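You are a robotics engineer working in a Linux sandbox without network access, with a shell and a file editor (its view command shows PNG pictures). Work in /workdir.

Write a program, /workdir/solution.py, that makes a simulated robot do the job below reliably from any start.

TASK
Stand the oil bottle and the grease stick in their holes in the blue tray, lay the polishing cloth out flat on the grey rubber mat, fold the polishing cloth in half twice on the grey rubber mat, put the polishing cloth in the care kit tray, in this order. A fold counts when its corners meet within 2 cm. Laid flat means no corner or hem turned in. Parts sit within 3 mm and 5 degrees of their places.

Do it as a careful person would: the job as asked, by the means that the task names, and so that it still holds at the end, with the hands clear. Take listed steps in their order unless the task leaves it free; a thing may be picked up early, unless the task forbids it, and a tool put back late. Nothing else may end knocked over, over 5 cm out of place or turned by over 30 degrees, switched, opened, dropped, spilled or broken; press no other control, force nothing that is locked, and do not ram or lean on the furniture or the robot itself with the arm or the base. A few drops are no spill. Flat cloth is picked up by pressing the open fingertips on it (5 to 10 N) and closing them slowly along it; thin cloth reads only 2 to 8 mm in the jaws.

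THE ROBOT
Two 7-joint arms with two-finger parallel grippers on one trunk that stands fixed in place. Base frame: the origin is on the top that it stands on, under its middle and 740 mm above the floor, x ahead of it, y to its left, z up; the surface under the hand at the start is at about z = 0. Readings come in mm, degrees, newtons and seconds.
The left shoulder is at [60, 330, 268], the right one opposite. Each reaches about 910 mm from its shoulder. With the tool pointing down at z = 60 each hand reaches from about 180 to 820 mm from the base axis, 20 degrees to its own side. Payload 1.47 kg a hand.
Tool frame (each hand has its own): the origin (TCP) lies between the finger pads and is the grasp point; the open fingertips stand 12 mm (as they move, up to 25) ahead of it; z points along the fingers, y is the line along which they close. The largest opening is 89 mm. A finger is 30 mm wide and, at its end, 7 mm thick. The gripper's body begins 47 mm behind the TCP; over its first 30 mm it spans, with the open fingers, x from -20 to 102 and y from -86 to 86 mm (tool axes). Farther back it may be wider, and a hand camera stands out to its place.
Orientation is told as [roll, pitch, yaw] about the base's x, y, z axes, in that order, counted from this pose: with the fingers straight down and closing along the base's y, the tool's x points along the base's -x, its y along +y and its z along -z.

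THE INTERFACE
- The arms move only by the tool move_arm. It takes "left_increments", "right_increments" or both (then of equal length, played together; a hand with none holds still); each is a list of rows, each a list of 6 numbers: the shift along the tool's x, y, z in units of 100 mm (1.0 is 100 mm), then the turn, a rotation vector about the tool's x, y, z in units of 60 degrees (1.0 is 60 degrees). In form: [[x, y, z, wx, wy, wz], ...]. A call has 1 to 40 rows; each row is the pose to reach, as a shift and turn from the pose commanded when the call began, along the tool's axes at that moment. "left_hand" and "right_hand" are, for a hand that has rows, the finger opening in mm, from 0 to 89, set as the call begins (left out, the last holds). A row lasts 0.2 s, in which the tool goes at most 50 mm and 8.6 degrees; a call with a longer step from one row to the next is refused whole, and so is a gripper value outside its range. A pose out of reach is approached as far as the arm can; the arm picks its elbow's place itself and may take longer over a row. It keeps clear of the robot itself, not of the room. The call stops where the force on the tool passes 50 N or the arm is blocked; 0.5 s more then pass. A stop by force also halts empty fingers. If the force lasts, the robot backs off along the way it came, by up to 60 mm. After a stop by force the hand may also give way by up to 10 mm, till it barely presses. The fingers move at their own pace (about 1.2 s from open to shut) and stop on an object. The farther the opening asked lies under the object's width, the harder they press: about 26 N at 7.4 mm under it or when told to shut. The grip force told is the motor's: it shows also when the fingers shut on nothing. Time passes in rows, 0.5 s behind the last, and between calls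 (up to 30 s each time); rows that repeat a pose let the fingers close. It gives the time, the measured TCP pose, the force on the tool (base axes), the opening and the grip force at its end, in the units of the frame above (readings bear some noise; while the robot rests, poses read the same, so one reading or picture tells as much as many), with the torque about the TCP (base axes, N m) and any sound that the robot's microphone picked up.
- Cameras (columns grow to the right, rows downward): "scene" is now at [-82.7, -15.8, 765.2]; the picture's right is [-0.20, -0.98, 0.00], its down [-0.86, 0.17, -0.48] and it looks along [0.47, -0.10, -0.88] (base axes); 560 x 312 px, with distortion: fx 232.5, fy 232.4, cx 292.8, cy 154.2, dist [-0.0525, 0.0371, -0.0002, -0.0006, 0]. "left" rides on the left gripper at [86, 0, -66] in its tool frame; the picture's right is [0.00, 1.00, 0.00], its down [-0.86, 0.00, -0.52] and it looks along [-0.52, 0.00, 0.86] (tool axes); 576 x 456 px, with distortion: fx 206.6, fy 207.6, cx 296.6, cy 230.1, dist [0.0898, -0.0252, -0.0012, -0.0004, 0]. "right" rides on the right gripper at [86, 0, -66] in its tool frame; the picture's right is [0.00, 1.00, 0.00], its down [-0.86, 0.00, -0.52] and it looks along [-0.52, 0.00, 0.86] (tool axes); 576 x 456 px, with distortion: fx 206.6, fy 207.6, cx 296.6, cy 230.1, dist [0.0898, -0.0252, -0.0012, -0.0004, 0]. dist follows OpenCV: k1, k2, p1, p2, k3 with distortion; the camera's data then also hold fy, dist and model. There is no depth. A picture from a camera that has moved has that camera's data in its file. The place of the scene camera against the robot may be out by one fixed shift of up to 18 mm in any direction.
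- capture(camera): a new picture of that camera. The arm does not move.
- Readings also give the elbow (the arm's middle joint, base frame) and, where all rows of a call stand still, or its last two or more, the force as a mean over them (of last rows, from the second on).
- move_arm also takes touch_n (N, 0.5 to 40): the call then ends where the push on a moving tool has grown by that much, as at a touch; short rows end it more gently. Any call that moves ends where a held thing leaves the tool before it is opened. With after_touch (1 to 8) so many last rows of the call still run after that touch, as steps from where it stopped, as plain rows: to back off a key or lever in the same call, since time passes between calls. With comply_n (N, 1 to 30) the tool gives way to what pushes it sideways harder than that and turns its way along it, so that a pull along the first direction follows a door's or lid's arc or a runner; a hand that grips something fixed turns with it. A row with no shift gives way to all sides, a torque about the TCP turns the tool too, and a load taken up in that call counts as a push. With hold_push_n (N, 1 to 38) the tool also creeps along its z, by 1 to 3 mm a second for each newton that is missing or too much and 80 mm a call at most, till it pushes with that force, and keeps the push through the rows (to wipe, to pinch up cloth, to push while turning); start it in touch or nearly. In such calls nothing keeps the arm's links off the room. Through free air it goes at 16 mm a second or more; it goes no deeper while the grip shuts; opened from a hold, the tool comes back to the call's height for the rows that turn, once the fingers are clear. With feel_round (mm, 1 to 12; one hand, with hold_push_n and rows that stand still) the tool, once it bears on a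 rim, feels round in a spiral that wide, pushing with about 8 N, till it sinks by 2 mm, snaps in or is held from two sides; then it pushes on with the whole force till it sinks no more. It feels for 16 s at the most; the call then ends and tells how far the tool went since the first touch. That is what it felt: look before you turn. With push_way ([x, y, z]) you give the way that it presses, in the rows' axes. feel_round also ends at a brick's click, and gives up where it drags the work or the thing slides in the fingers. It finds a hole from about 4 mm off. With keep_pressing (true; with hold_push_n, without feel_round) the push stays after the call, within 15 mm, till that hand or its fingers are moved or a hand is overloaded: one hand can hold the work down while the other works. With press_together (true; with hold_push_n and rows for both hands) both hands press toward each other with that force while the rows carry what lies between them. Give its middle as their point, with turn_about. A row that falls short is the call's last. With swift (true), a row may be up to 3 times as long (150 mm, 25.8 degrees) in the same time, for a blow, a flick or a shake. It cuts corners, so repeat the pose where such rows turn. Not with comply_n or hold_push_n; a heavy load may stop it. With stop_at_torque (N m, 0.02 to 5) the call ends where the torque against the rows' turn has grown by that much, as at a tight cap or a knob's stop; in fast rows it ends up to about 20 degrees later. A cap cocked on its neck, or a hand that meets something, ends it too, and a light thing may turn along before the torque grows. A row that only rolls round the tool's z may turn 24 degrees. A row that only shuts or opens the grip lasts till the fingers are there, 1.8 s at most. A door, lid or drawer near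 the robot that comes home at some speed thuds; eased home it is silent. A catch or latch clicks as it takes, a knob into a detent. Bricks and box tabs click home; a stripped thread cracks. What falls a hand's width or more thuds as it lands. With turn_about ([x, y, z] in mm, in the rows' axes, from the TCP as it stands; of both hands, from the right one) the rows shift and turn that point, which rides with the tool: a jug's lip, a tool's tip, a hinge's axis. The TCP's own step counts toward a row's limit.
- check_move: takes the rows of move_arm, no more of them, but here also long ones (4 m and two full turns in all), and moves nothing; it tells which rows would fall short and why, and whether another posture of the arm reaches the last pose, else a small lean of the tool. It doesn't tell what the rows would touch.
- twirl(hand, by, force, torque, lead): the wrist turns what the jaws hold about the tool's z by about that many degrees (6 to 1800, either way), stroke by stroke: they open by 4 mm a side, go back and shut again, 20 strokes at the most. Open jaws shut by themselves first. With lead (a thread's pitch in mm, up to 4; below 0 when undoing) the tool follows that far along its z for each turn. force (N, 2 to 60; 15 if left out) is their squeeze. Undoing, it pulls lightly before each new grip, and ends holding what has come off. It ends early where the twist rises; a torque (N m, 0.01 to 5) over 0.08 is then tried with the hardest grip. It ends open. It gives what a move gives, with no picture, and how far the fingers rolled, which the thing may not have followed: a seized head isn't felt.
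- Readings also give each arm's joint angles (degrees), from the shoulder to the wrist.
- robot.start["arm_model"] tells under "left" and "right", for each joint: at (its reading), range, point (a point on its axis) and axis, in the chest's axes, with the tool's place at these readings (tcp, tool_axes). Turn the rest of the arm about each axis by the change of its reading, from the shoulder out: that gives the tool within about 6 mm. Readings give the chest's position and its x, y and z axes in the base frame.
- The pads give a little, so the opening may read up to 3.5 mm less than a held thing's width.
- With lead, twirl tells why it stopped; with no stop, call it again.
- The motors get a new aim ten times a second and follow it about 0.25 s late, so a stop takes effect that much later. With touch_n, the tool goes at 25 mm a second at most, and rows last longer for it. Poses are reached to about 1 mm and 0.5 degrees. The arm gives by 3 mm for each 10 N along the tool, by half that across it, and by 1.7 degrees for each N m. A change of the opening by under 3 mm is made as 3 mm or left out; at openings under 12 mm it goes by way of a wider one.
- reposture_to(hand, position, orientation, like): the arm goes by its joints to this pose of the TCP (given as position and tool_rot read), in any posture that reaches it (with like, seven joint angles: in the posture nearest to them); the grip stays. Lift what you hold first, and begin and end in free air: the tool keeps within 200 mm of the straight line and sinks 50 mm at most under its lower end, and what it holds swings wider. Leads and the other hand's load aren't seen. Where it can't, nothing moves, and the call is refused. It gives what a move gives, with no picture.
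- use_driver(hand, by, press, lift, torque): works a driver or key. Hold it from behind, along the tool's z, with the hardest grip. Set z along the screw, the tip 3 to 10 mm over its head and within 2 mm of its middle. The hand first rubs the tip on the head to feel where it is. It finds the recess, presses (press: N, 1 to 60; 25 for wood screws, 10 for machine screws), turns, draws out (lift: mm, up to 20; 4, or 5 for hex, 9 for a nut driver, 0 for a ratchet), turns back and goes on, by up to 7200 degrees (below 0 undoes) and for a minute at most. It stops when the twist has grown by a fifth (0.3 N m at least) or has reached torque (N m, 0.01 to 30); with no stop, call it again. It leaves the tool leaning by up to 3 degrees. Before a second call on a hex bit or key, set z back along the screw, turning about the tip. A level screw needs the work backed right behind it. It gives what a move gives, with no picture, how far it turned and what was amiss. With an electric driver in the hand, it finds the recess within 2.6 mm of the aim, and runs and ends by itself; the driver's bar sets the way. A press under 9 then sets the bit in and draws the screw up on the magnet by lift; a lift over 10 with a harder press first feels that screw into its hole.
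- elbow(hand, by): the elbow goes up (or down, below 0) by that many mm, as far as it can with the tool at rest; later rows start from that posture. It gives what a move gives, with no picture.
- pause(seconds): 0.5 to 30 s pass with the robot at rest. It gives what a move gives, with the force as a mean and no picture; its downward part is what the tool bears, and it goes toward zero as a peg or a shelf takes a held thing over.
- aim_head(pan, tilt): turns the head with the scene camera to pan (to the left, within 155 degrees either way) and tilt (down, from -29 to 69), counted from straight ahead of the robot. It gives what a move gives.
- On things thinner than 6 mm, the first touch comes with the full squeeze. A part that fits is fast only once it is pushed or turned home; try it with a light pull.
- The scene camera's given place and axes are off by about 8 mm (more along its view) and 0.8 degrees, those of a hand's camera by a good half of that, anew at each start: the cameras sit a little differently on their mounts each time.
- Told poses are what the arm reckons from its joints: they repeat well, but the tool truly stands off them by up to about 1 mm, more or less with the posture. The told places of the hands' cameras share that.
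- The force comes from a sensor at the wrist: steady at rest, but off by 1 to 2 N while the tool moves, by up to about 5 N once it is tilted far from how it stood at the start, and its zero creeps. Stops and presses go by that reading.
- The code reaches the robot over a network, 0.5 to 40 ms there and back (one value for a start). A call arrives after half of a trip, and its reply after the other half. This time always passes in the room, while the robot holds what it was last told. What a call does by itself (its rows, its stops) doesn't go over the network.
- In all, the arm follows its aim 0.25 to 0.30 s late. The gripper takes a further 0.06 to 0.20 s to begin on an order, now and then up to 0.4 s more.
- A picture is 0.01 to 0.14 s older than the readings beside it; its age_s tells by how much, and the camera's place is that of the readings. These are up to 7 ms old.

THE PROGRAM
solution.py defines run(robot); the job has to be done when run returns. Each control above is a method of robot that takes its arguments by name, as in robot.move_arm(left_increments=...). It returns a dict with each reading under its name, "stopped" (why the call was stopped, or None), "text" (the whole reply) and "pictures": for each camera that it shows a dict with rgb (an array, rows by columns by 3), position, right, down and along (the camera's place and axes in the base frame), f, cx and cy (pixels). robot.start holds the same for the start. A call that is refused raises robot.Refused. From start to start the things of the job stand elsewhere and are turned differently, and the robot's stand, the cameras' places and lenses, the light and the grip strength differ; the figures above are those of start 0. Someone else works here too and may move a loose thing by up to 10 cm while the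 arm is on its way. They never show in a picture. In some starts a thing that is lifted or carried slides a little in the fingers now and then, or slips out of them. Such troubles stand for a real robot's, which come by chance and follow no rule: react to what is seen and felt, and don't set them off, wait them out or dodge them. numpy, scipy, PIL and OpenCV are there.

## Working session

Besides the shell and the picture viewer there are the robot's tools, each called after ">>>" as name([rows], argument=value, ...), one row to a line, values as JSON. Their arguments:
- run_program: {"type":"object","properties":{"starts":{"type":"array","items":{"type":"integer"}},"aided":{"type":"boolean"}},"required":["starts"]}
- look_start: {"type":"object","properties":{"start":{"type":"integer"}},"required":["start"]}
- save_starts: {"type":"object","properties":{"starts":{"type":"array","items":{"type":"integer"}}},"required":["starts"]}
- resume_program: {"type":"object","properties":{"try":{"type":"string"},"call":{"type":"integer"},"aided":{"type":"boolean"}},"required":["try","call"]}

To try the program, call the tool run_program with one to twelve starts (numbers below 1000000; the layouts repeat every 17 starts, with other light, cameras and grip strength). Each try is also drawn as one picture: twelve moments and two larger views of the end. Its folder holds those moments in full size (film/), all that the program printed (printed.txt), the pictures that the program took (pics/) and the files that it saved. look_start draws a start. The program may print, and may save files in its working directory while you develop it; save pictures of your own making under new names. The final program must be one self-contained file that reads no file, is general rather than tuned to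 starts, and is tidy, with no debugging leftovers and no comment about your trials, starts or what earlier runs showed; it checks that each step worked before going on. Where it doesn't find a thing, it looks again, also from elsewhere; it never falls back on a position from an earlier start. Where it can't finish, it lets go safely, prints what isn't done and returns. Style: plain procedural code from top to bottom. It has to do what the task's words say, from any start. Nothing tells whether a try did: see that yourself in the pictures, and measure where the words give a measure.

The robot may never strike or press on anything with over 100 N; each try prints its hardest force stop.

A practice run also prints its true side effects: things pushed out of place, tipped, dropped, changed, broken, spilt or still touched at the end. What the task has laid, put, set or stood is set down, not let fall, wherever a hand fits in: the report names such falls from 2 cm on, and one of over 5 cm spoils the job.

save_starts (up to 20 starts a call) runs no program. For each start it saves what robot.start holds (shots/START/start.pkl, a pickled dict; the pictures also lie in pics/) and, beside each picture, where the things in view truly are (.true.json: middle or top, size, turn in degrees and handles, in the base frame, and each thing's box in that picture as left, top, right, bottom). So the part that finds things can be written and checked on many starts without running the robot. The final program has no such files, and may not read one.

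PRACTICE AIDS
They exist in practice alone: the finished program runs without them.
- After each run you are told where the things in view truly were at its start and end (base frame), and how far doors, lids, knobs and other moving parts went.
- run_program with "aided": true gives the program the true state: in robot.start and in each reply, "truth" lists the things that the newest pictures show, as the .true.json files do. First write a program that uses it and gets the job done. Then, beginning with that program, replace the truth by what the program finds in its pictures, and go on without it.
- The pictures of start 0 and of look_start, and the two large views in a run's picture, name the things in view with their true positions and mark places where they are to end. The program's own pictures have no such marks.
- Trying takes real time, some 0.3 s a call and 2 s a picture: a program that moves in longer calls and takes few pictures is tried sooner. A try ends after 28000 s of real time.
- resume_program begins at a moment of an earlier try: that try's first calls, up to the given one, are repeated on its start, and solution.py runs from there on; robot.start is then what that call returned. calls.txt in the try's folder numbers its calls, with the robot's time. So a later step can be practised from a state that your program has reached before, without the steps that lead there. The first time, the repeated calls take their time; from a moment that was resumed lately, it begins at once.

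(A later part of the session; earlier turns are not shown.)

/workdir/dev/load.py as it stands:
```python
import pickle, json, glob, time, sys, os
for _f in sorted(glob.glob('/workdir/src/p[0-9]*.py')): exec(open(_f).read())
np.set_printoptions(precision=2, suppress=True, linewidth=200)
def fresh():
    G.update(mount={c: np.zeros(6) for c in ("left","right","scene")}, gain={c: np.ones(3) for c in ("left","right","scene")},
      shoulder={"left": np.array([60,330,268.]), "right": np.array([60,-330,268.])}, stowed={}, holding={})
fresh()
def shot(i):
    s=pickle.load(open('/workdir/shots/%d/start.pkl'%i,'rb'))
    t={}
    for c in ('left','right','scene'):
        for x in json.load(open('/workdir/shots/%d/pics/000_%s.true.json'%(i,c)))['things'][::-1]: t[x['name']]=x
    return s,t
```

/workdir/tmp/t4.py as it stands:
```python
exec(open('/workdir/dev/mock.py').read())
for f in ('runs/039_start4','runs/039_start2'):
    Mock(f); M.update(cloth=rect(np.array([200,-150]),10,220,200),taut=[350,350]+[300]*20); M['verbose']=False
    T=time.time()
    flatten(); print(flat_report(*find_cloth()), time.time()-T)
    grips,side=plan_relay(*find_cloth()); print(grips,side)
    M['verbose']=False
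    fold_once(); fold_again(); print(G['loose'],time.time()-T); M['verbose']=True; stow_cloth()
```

```bash
cd /workdir
python3 dev/tv2.py 7 270 2.1 $(ls runs/042_start{0,1,2,4,9,11,13,14}/v*look_at_cloth-find_cloth*.pkl -U); for s in 0 1 2 4 9 11 13 14; do echo "== $s"; grep -E "^FLAT|^FOLD|^STOWED|^>> (stretch|shake)|limit" runs/042_start$s/log.txt | cut -c1-200 | sed 's/(cpu.*//; s/array//g; s/>> stretch () ->/W/' | tr '\n' ' ' | sed 's/FLAT/\nFLAT/g; s/FOLD/\nFOLD/g; s/STOWED/\nSTOWED/; s/C \[\[[^ ]* top/top/g'; echo; done
```

```text
== 0

FLAT? None top 68 open 0.29 W 305.68  W 259.91  W 259.46  W 250.10  >> shake_out (<>, <(776, 2)>) -> None  
FLAT? (0.8650545142714214, ([320.7, 271.7, 295. , 299.1]), ([20. ,  5.8, 24.5, 26. ]), 3.724552434963897) top 47 open 0.83 W 249.17  
FLAT? (1.0003439451852656, ([332.9, 337.2, 323.6, 295.8]), ([11.1,  6.3,  6.5, 37. ]), -13.929761716606492) top 21 open 0.97 W 291.84  
FLAT? None top 25 open 0.98 
== 1

FLAT? None top 66 open 0.29 W 305.80  W 273.68  >> shake_out (<>, <(819, 2)>) -> None  
FLAT? (0.7755270934255597, ([300.9, 299.9, 302.9, 259.5]), ([ 6.9, 10.1, 25.9,  4.6]), -11.383520208120188) top 29 open 0.74 W 239.55  
FLAT? None top 25 open 0.96 W 268.46  
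FLAT? (0.9408467169402801, ([312.9, 292.3, 329.5, 334.2]), ([ 8. , 25.1,  6.4,  5.9]), 1.5911607523644022) top 35 open 0.92 
== 2

FLAT? None top 70 open 0.30 W 373.49  W 277.63  >> shake_out (<>, <(833, 2)>) -> None  
FLAT? (0.9881102588287207, ([325.9, 306.1, 326. , 334.4]), ([ 2.7, 19.3, 11.7,  5.4]), -15.380962270132414) top 27 open 0.98 W 284.01  
FLAT? (1.0191732827780098, ([335.3, 325. , 326.9, 336.8]), ([24.9, 11.5, 12.3,  6.3]), -12.623761266859958) top 27 open 0.98 W 271.02  
FLAT? (1.0042615554234589, ([327. , 321. , 332.1, 336.5]), ([12.9, 13.4, 10.8,  5.5]), -14.60164834949066) top 26 open 0.97 
== 4

FLAT? None top 66 open 0.32 W 325.55  W 267.29  >> shake_out (<>, <(770, 2)>) -> None  
FLAT? (0.9838332933382654, ([306.9, 316.2, 328.8, 332.9]), ([ 6.2, 15.8,  4.6,  5.1]), -12.034947003970785) top 20 open 0.97 W 289.77  
FLAT? (0.9963980289064288, ([311.7, 323.2, 317. , 327.3]), ([ 9. , 17.8, 25.9,  8.9]), -9.42648267224547) top 22 open 0.98 W 279.77  
FLAT? (1.003344321579087, ([328.5, 327.8, 332.7, 321.4]), ([11.2,  8.4,  7.1, 11.1]), -14.379571817674105) top 23 open 0.96 
FOLD1 top 23 open 0.52 
== 9

FLAT? None top 70 open 0.29   212.0 move_arm<pinch | r [278.8 -33.1  27.1] [  1   0 -44] F[-2  0  5] g48.9/0 stopped in row 2 (right hand): the force on the tool passed its limit at 50 N (the reading C [[265,-48,4],[337,162,2],[ W 353.24  W 282.91  >> shake_out (<>, <(748, 2)>) -> None  
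FLAT? (1.004028927259125, ([325.5, 325.3, 333. , 334.7]), ([ 3.8, 11.1,  8.7,  6.6]), -9.753254967238178) top 15 open 0.98 
FOLD1 top 20 open 0.51 
FOLD2 top 32 open 0.26 
STOWED top 34 open 0.25 
== 11

FLAT? None top 62 open 0.28 W 371.53  W 273.63  >> shake_out (<>, <(810, 2)>) -> None  
FLAT? (0.9037098623915508, ([298.8, 342. , 297.1, 330. ]), ([8.1, 9.4, 8.6, 9.7]), -3.5550321407407353) top 21 open 0.89 W 282.36  
FLAT? (0.9926731625335681, ([342.9, 336.7, 333. , 308.8]), ([14.5,  3.3,  5.7, 10.5]), -9.592057398643874) top 18 open 0.98 W 272.37  
FLAT? (0.9946402506840277, ([339.4, 305.9, 313.7, 327.7]), ([ 8.2,  4.2, 29.4, 10.3]), -9.657625356045315) top 16 open 0.98 
== 13

FLAT? None top 64 open 0.30 W 369.74  W 266.14  >> shake_out (<>, <(841, 2)>) -> None  
FLAT? None top 34 open 0.75 W 292.88  
FLAT? (0.9977657157534399, ([316.6, 334. , 334.4, 331.9]), ([ 9. ,  6.5, 13.6, 10. ]), -5.0160087906353965) top 18 open 0.98 W 279.68  
FLAT? (1.0060554493760008, ([327.7, 333.5, 336.3, 319.9]), ([15.3,  7.8,  7.3, 11.4]), -10.24480944489585) top 17 open 0.98 
== 14

FLAT? None top 58 open 0.30 W 324.64  W 236.85  W 429.92  W 279.95  >> shake_out (<>, <(842, 2)>) -> None  
FLAT? None top 28 open 0.51 W 302.78  W 271.05  >> shake_out (<>, <(1098, 2)>) -> None  
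FLAT? None top 44 open 0.56 W 371.44  W 280.11  >> shake_out (<>, <(1126, 2)>) -> None  
FLAT? (1.0066521955913452, ([334.4, 318.2, 338.5, 330.4]), ([ 6.7, 17.3,  8.8, 14.9]), -8.248117217961351) top 15 open 0.98 
FOLD1 top 40 open 0.43 
```

View /workdir/tmp/a.png

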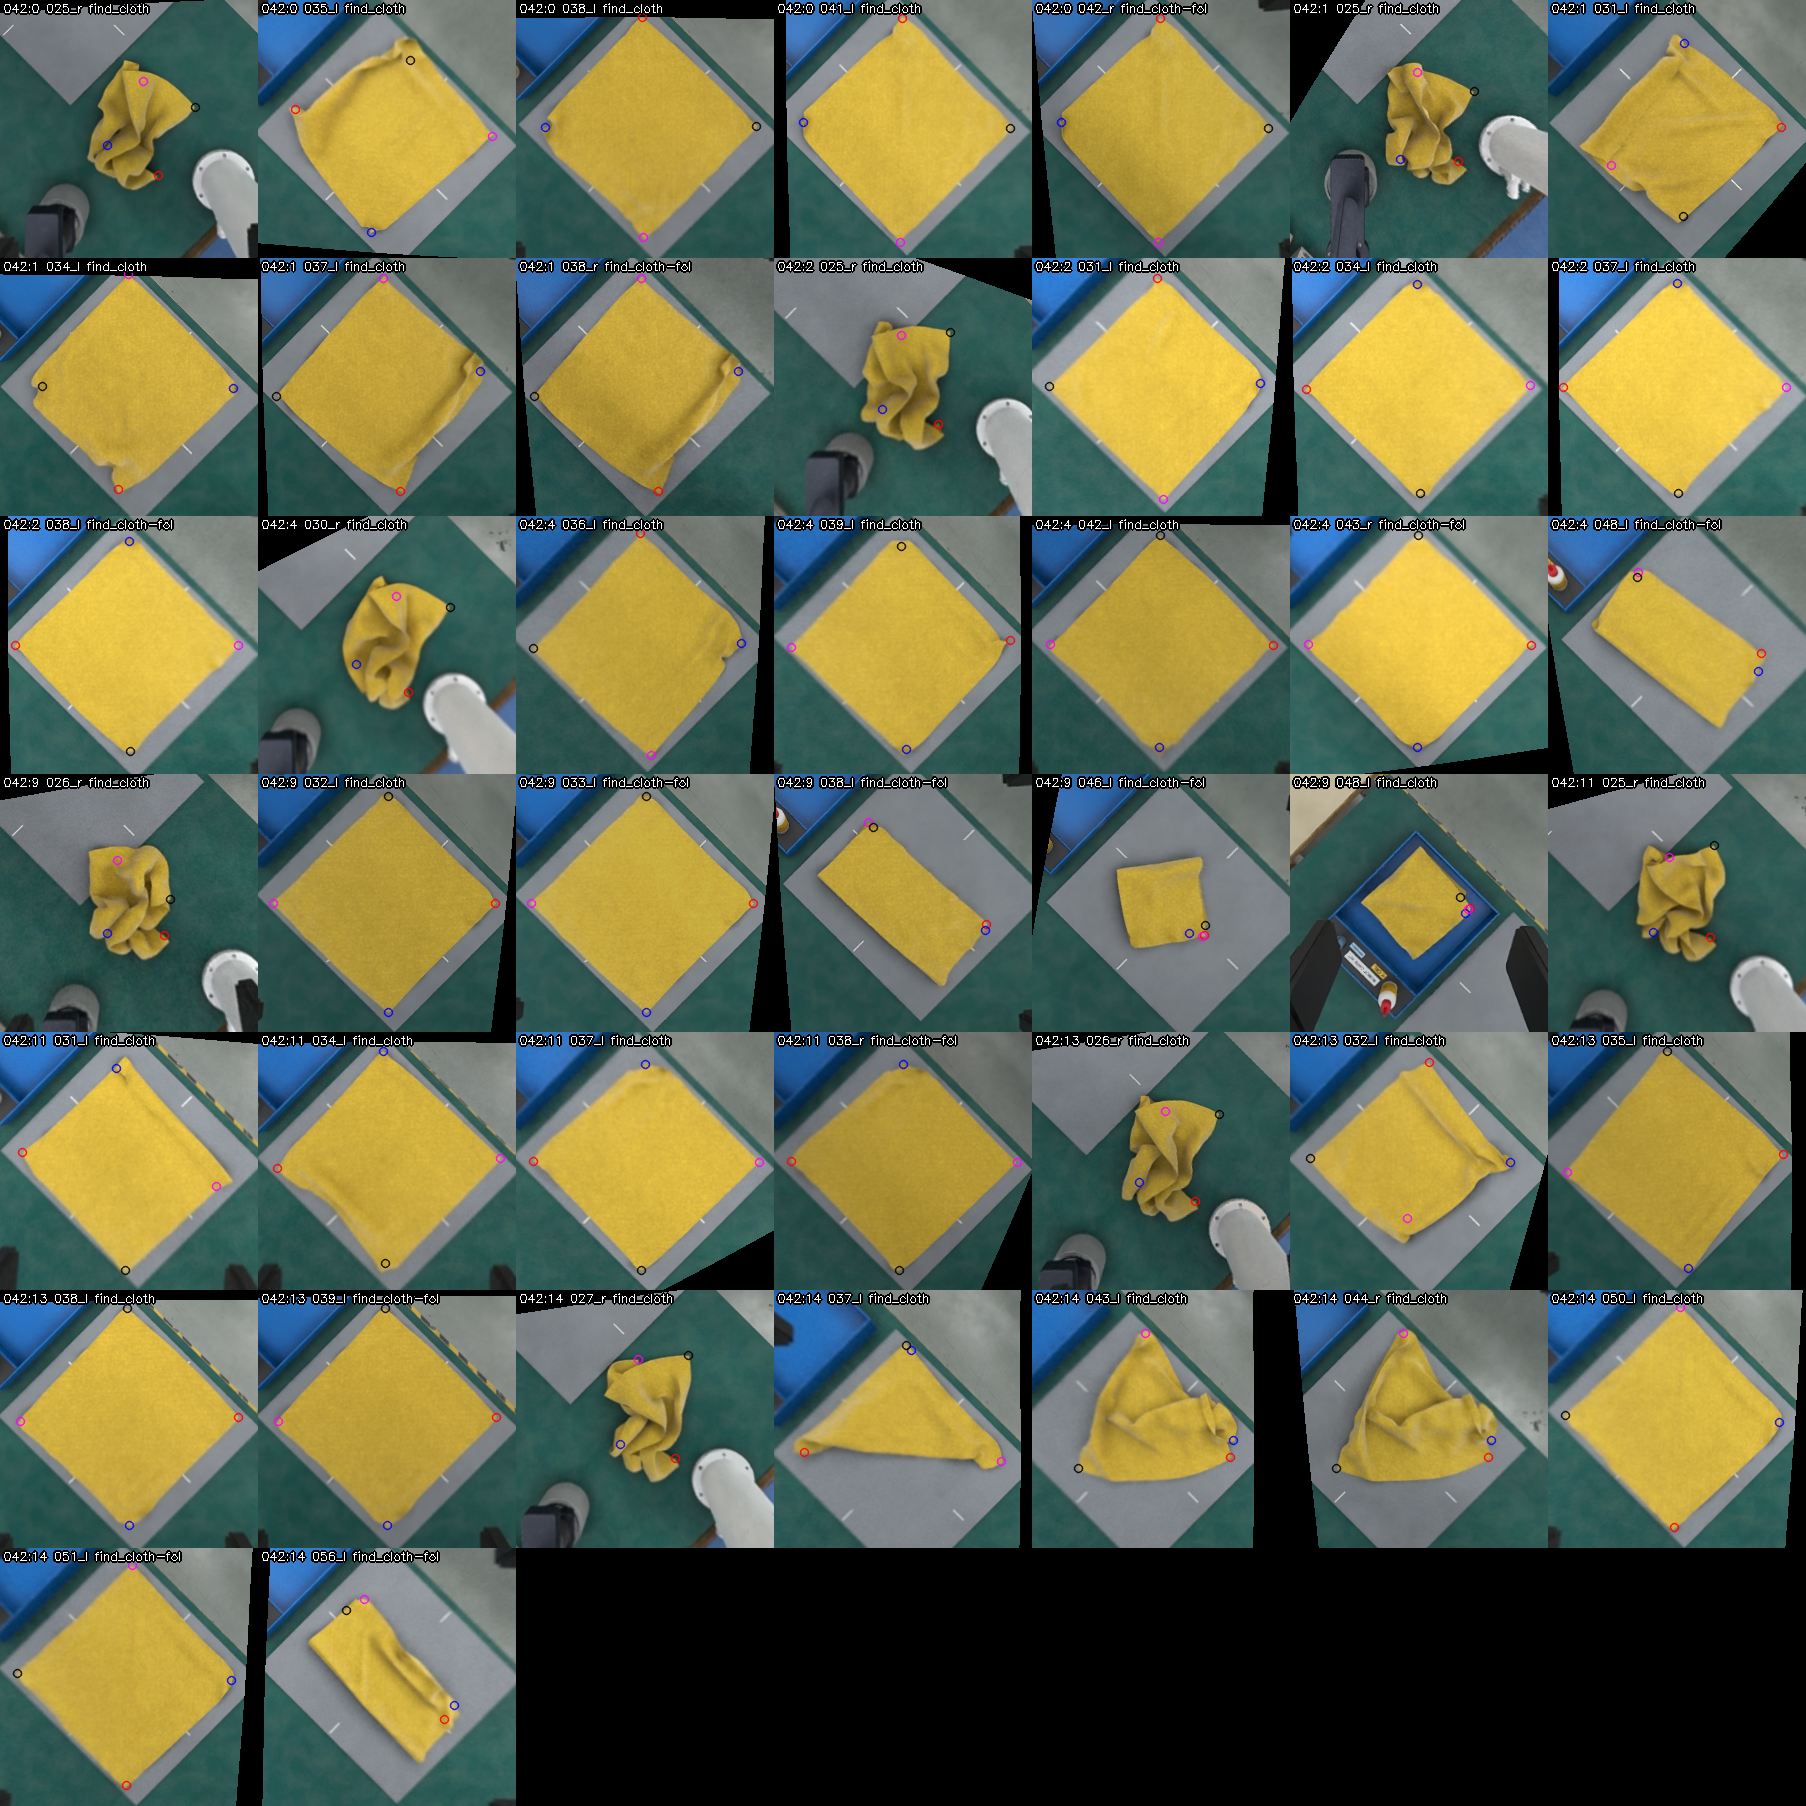

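```bash
cd /workdir; awk '/^>> folded_corners/{p=1} p' runs/042_start9/log.txt | grep -vE "travel|PIC" | sed 's/move_arm<//; s/ F\[[^]]*\]//g; s/(cpu.*//' | cut -c1-215 | head -75 | awk '!/ pinch \|/ || ++n%6==0'; python3 dev/tv2.py 6 250 1.7 $(ls runs/042_start{2,4,9,13,14}/v*lower_corner*.pkl -U)
```

```text
>> folded_corners ((330.00, 330.00)) -> [[ 257.     1.2]
 [ 490.4 -226.3]
 [ 719.7    4.7]
 [ 487.7  243.7]] 
>> plan_fold ([[ 257.     1.2]
 [ 490.4 -226.3]
 [ 719.7    4.7]
 [ 487.7  243.7]], 330.00, 45) -> ({left: ([719.7   4.7], [-1. -0.], -89.80), right: ([ 490.4 -226.3], [-0.  1.], 0.20)}, -1, [550.2 -53.9], -45) 
>> tip_near (<>, [719.7   4.7], [-1. -0.], 25) -> [719.7  -0.5] 
>> tip_near (<>, [ 490.4 -226.3], [-0.  1.], 25) -> [ 490.2 -225.2] 
  288.3 pinch | l [680.9   6.8  31.6] [ -4 -16 -88] g2.9/28 | r [ 489.8 -186.3   28.8] [4 0 0] g3.1/8  C [[482,-185,8],[257,1,4],[487,243,4],[680,-1,19]] top 23 open 0.95
>> pinch ({left: ([719.7  -0.5], [-1. -0.], -89.80), right: ([ 490.2 -225.2], [-0.  1.], 0.20)}, one layer) -> None 
  291.9 carry_hem | l [601.2  78.3 334.1] [ -1   0 -89] g2.9/28 | r [ 413.9 -103.5  340.4] [0 0 0] g2.3/6  C [[406,-104,319],[369,-116,33],[605,118,12],[601,75,320]] top 330 open 0.19
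  294.3 carry_hem | l [634.3  45.8 343.7] [  4  -2 -88] g2.9/28 | r [ 450.8 -138.6  342.5] [0 0 1] g2.3/6  C [[443,-139,321],[421,-157,34],[647,86,22],[636,41,329]] top 332 open 0.18
  297.5 carry_hem | l [479.7 200.8 142.4] [  0   0 -88] g2.9/28 | r [295.1  16.3 142.6] [0 0 1] g2.3/6  C [[287,16,121],[409,-146,4],[634,99,7],[480,197,128]] top 132 open 0.65
>> tip_near (<>, [666.9  62.8], [-1.  0.], 60) -> [635.6  97.1] 
>> tip_near (<>, [ 433.6 -170.5], [0. 1.], 60) -> [ 410.3 -144.6] 
  300.5 carry_hem | l [595.3  87.7  40.1] [  0   0 -86] g2.9/28 | r [ 418.1 -104.5   41. ] [0 0 3] g2.3/6  C [[410,-106,20],[409,-146,4],[634,99,6],[596,84,26]] top 31 open 0.49
  302.4 release | l [595.9  87.6  40.2] [  0   0 -86] g49.7/0 | r [ 418.1 -104.4   41.5] [0 0 3] g49.9/0  C [[409,-129,28],[409,-146,4],[634,99,6],[620,86,19]] top 29 open 0.50
  303.4 release_and_pat | l [595.   87.7  94.5] [  0   0 -86] g49.7/0 | r [ 417.7 -104.6   96.3] [0 0 3] g49.9/0  C [[416,-145,4],[408,-146,4],[634,99,6],[620,86,19]] top 20 open 0.50
  304.8 release_and_pat | l [604.5  87.4  80.6] [  0   0 -86] g0.0/21 | r [ 418.2 -112.7   79.9] [0 0 4] g0.0/22  C [[416,-145,4],[408,-146,4],[634,99,6],[620,86,19]] top 20 open 0.50
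  306.0 release_and_pat | l [603.2  88.4  41.3] [  0   0 -86] g0.0/21 | r [ 418.3 -112.7   40.6] [0 0 3] g0.0/23  C [[416,-145,4],[408,-146,4],[634,99,6],[620,86,19]] top 20 open 0.50
  307.6 release_and_pat | l [603.7  88.3  30. ] [  0   0 -86] g0.0/21 | r [ 418.7 -112.3   30.3] [0 0 4] g0.0/22  C [[420,-149,6],[408,-146,4],[634,99,7],[622,87,18]] top 20 open 0.51
  308.6 release_and_pat | l [602.6  87.6  77.7] [  0   0 -86] g0.0/22 | r [ 417.6 -112.9   77.5] [0 0 4] g0.0/23  C [[420,-149,4],[408,-146,4],[634,99,6],[625,88,17]] top 20 open 0.51
>> fold (330.00, 45, one layer) -> ([-0.7  0.7], 2.77) 
FOLD1 C [[420,-149,4],[408,-146,4],[634,99,6],[625,88,17]] top 20 open 0.51
>> folded_corners ((165.00, 330.00)) -> [[ 292.7  -53.4]
 [ 419.5 -151.9]
 [ 638.    96.5]
 [ 523.5  205.9]] 
>> plan_fold ([[ 292.7  -53.4]
 [ 419.5 -151.9]
 [ 638.    96.5]
 [ 523.5  205.9]], 165.00, 25) -> ({left: ([292.7 -53.4], [0.9 0.5], -62.85), right: ([ 419.5 -151.9], [0.2 1. ], 167.15)}, 1, [412.2 -16.9], 15) 
>> tip_near (<>, [292.7 -53.4], [0.9 0.5], 25) -> None 
>> tip_near (<>, [ 419.5 -151.9], [0.2 1. ], 25) -> [ 414.8 -150.7] 
  330.6 pinch | l [330.  -33.5  29.3] [  9   0 -63] g6.0/5 | r [ 422.5 -109.8   29.7] [ -9   0 167] g4.7/6  C [[428,-109,4],[408,-104,4],[632,102,7],[619,93,17]] top 28 open 0.47
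>> pinch ({left: ([292.7 -53.4], [0.9 0.5], -62.85), right: ([ 414.8 -150.7], [0.2 1. ], 167.15)}, two layers) -> None 
  333.2 carry_hem | l [404.5  55.6 340.3] [  0   0 -62] g2.9/28 | r [492.5 -19.  339.2] [  0   0 167] g3.9/2  C [[498,-22,314],[477,-17,314],[473,2,13],[495,5,34]] top 340 open 0.08
  335.6 carry_hem | l [406.8  40.2 342.9] [  0   0 -97] g2.9/28 | r [436.7 -70.7 343.2] [  0   0 132] g3.1/28  C [[440,-75,318],[426,-60,318],[457,-45,17],[468,-52,36]] top 343 open 0.09
  338.8 carry_hem | l [619.2  98.2 142.1] [  0   0 -97] g2.9/28 | r [648.7 -12.8 142.2] [  0   0 132] g3.1/28  C [[652,-17,117],[638,-2,116],[436,-50,4],[463,-52,4]] top 142 open 0.35
>> tip_near (<>, [390.9  62.8], [ 0.9 -0.5], 60) -> [407.9  94.9] 
>> tip_near (<>, [433.6 -96.6], [0.5 0.9], 60) -> None 
>> tip_near (<>, [433.6 -96.6], [0.5 0.9], 60) -> None 
>> tip_near (<>, [433.6 -96.6], [0.5 0.9], 60) -> [438.6 -46.9] 
  341.9 carry_hem | l [442.   87.8  41.9] [   0    0 -100] g2.9/28 | r [466.3 -25.8  42.1] [  0   0 130] g3.1/28  C [[469,-31,17],[456,-15,16],[436,-50,5],[463,-52,4]] top 41 open 0.25
  343.9 release | l [442.   87.8  41.7] [   0    0 -100] g49.7/0 | r [466.2 -26.   41.9] [  0   0 130] g49.7/0  C [[453,-47,25],[440,-23,7],[435,-50,5],[463,-52,4]] top 39 open 0.26
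  344.9 release_and_pat | l [442.1  87.9  96.2] [   0    0 -100] g49.7/0 | r [466.2 -26.   97.4] [  0   0 130] g49.7/0  C [[442,-48,12],[440,-23,6],[435,-50,5],[463,-52,4]] top 38 open 0.26
  346.2 release_and_pat | l [434.   89.2  80.5] [   0    0 -100] g0.0/22 | r [460.3 -30.7  80.1] [  0   0 130] g0.0/20  C [[442,-48,12],[440,-23,6],[435,-50,5],[463,-52,4]] top 38 open 0.26
  347.4 release_and_pat | l [434.5  89.1  40.5] [   0    0 -100] g0.0/23 | r [460.3 -30.6  40.1] [  0   0 130] g0.0/20  C [[441,-48,9],[440,-23,6],[435,-50,4],[463,-52,4]] top 32 open 0.26
  349.0 release_and_pat | l [434.8  89.1  32.2] [   0    0 -100] g0.0/23 | r [460.9 -30.2  32.2] [  0   0 130] g0.0/20  C [[443,-50,18],[440,-23,5],[435,-50,4],[456,-55,4]] top 32 open 0.26
  350.0 release_and_pat | l [432.7  89.7  76.7] [   0    0 -100] g0.0/22 | r [459.7 -31.2  77.4] [  0   0 130] g0.0/20  C [[436,-53,13],[440,-23,7],[434,-50,4],[456,-56,4]] top 32 open 0.26
>> fold (165.00, 25, two layers) -> ([1.  0.2], -38.19) 
FOLD2 C [[436,-53,13],[440,-23,7],[434,-50,4],[456,-56,4]] top 32 open 0.26
>> find_tray () -> None 
>> folded_corners ((165.00, 165.00)) -> [[408.9  98.8]
 [437.4 -56.9]
 [599.2 -46.8]
 [573.6 132.3]] 
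>> tip_near (<>, [437.4 -56.9], [0.6 0.8], 25) -> [432.1 -47.3] 
```

View /workdir/tmp/a.png

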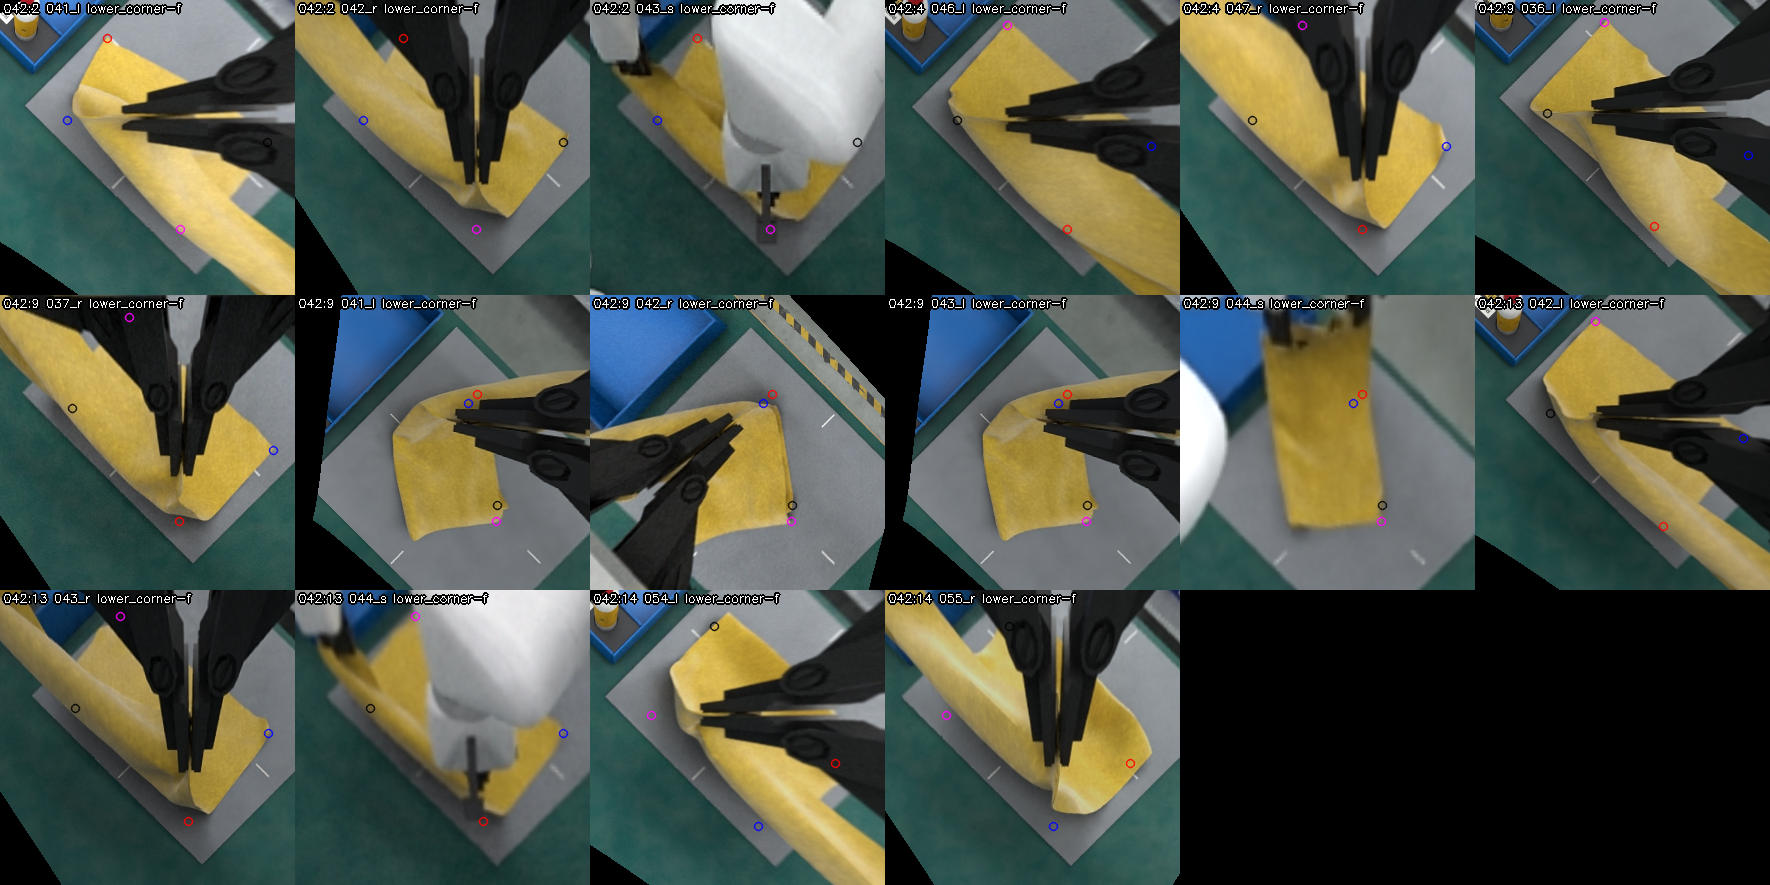

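```bash
cd /workdir && ls && wc -l src/*.py dev/*.py
```

```text
__pycache__
dev
pics
runs
shots
solution.py
src
start0
tmp
   336 src/p0_head.py
   459 src/p1_sight.py
   190 src/p2_parts.py
   310 src/p3_cloth.py
   102 src/p4_fold.py
    10 src/p5_run.py
   174 dev/base0.py
    26 dev/e1.py
    28 dev/e10.py
    46 dev/e11.py
    36 dev/e12.py
    32 dev/e13.py
    54 dev/e14.py
    22 dev/e15.py
    25 dev/e16.py
    37 dev/e17.py
    27 dev/e18.py
    27 dev/e19.py
    28 dev/e2.py
    42 dev/e20.py
    43 dev/e21.py
    32 dev/e22.py
    42 dev/e3.py
    36 dev/e4.py
    27 dev/e5.py
    41 dev/e6.py
    41 dev/e7.py
    34 dev/e8.py
    27 dev/e9.py
    68 dev/hooks.py
    13 dev/load.py
    70 dev/mock.py
    21 dev/mont.py
     2 dev/trace.py
    21 dev/tv.py
    20 dev/tv2.py
   202 dev/vis0.py
    14 dev/x1.py
    18 dev/x2.py
    34 dev/x3.py
  2817 total
```

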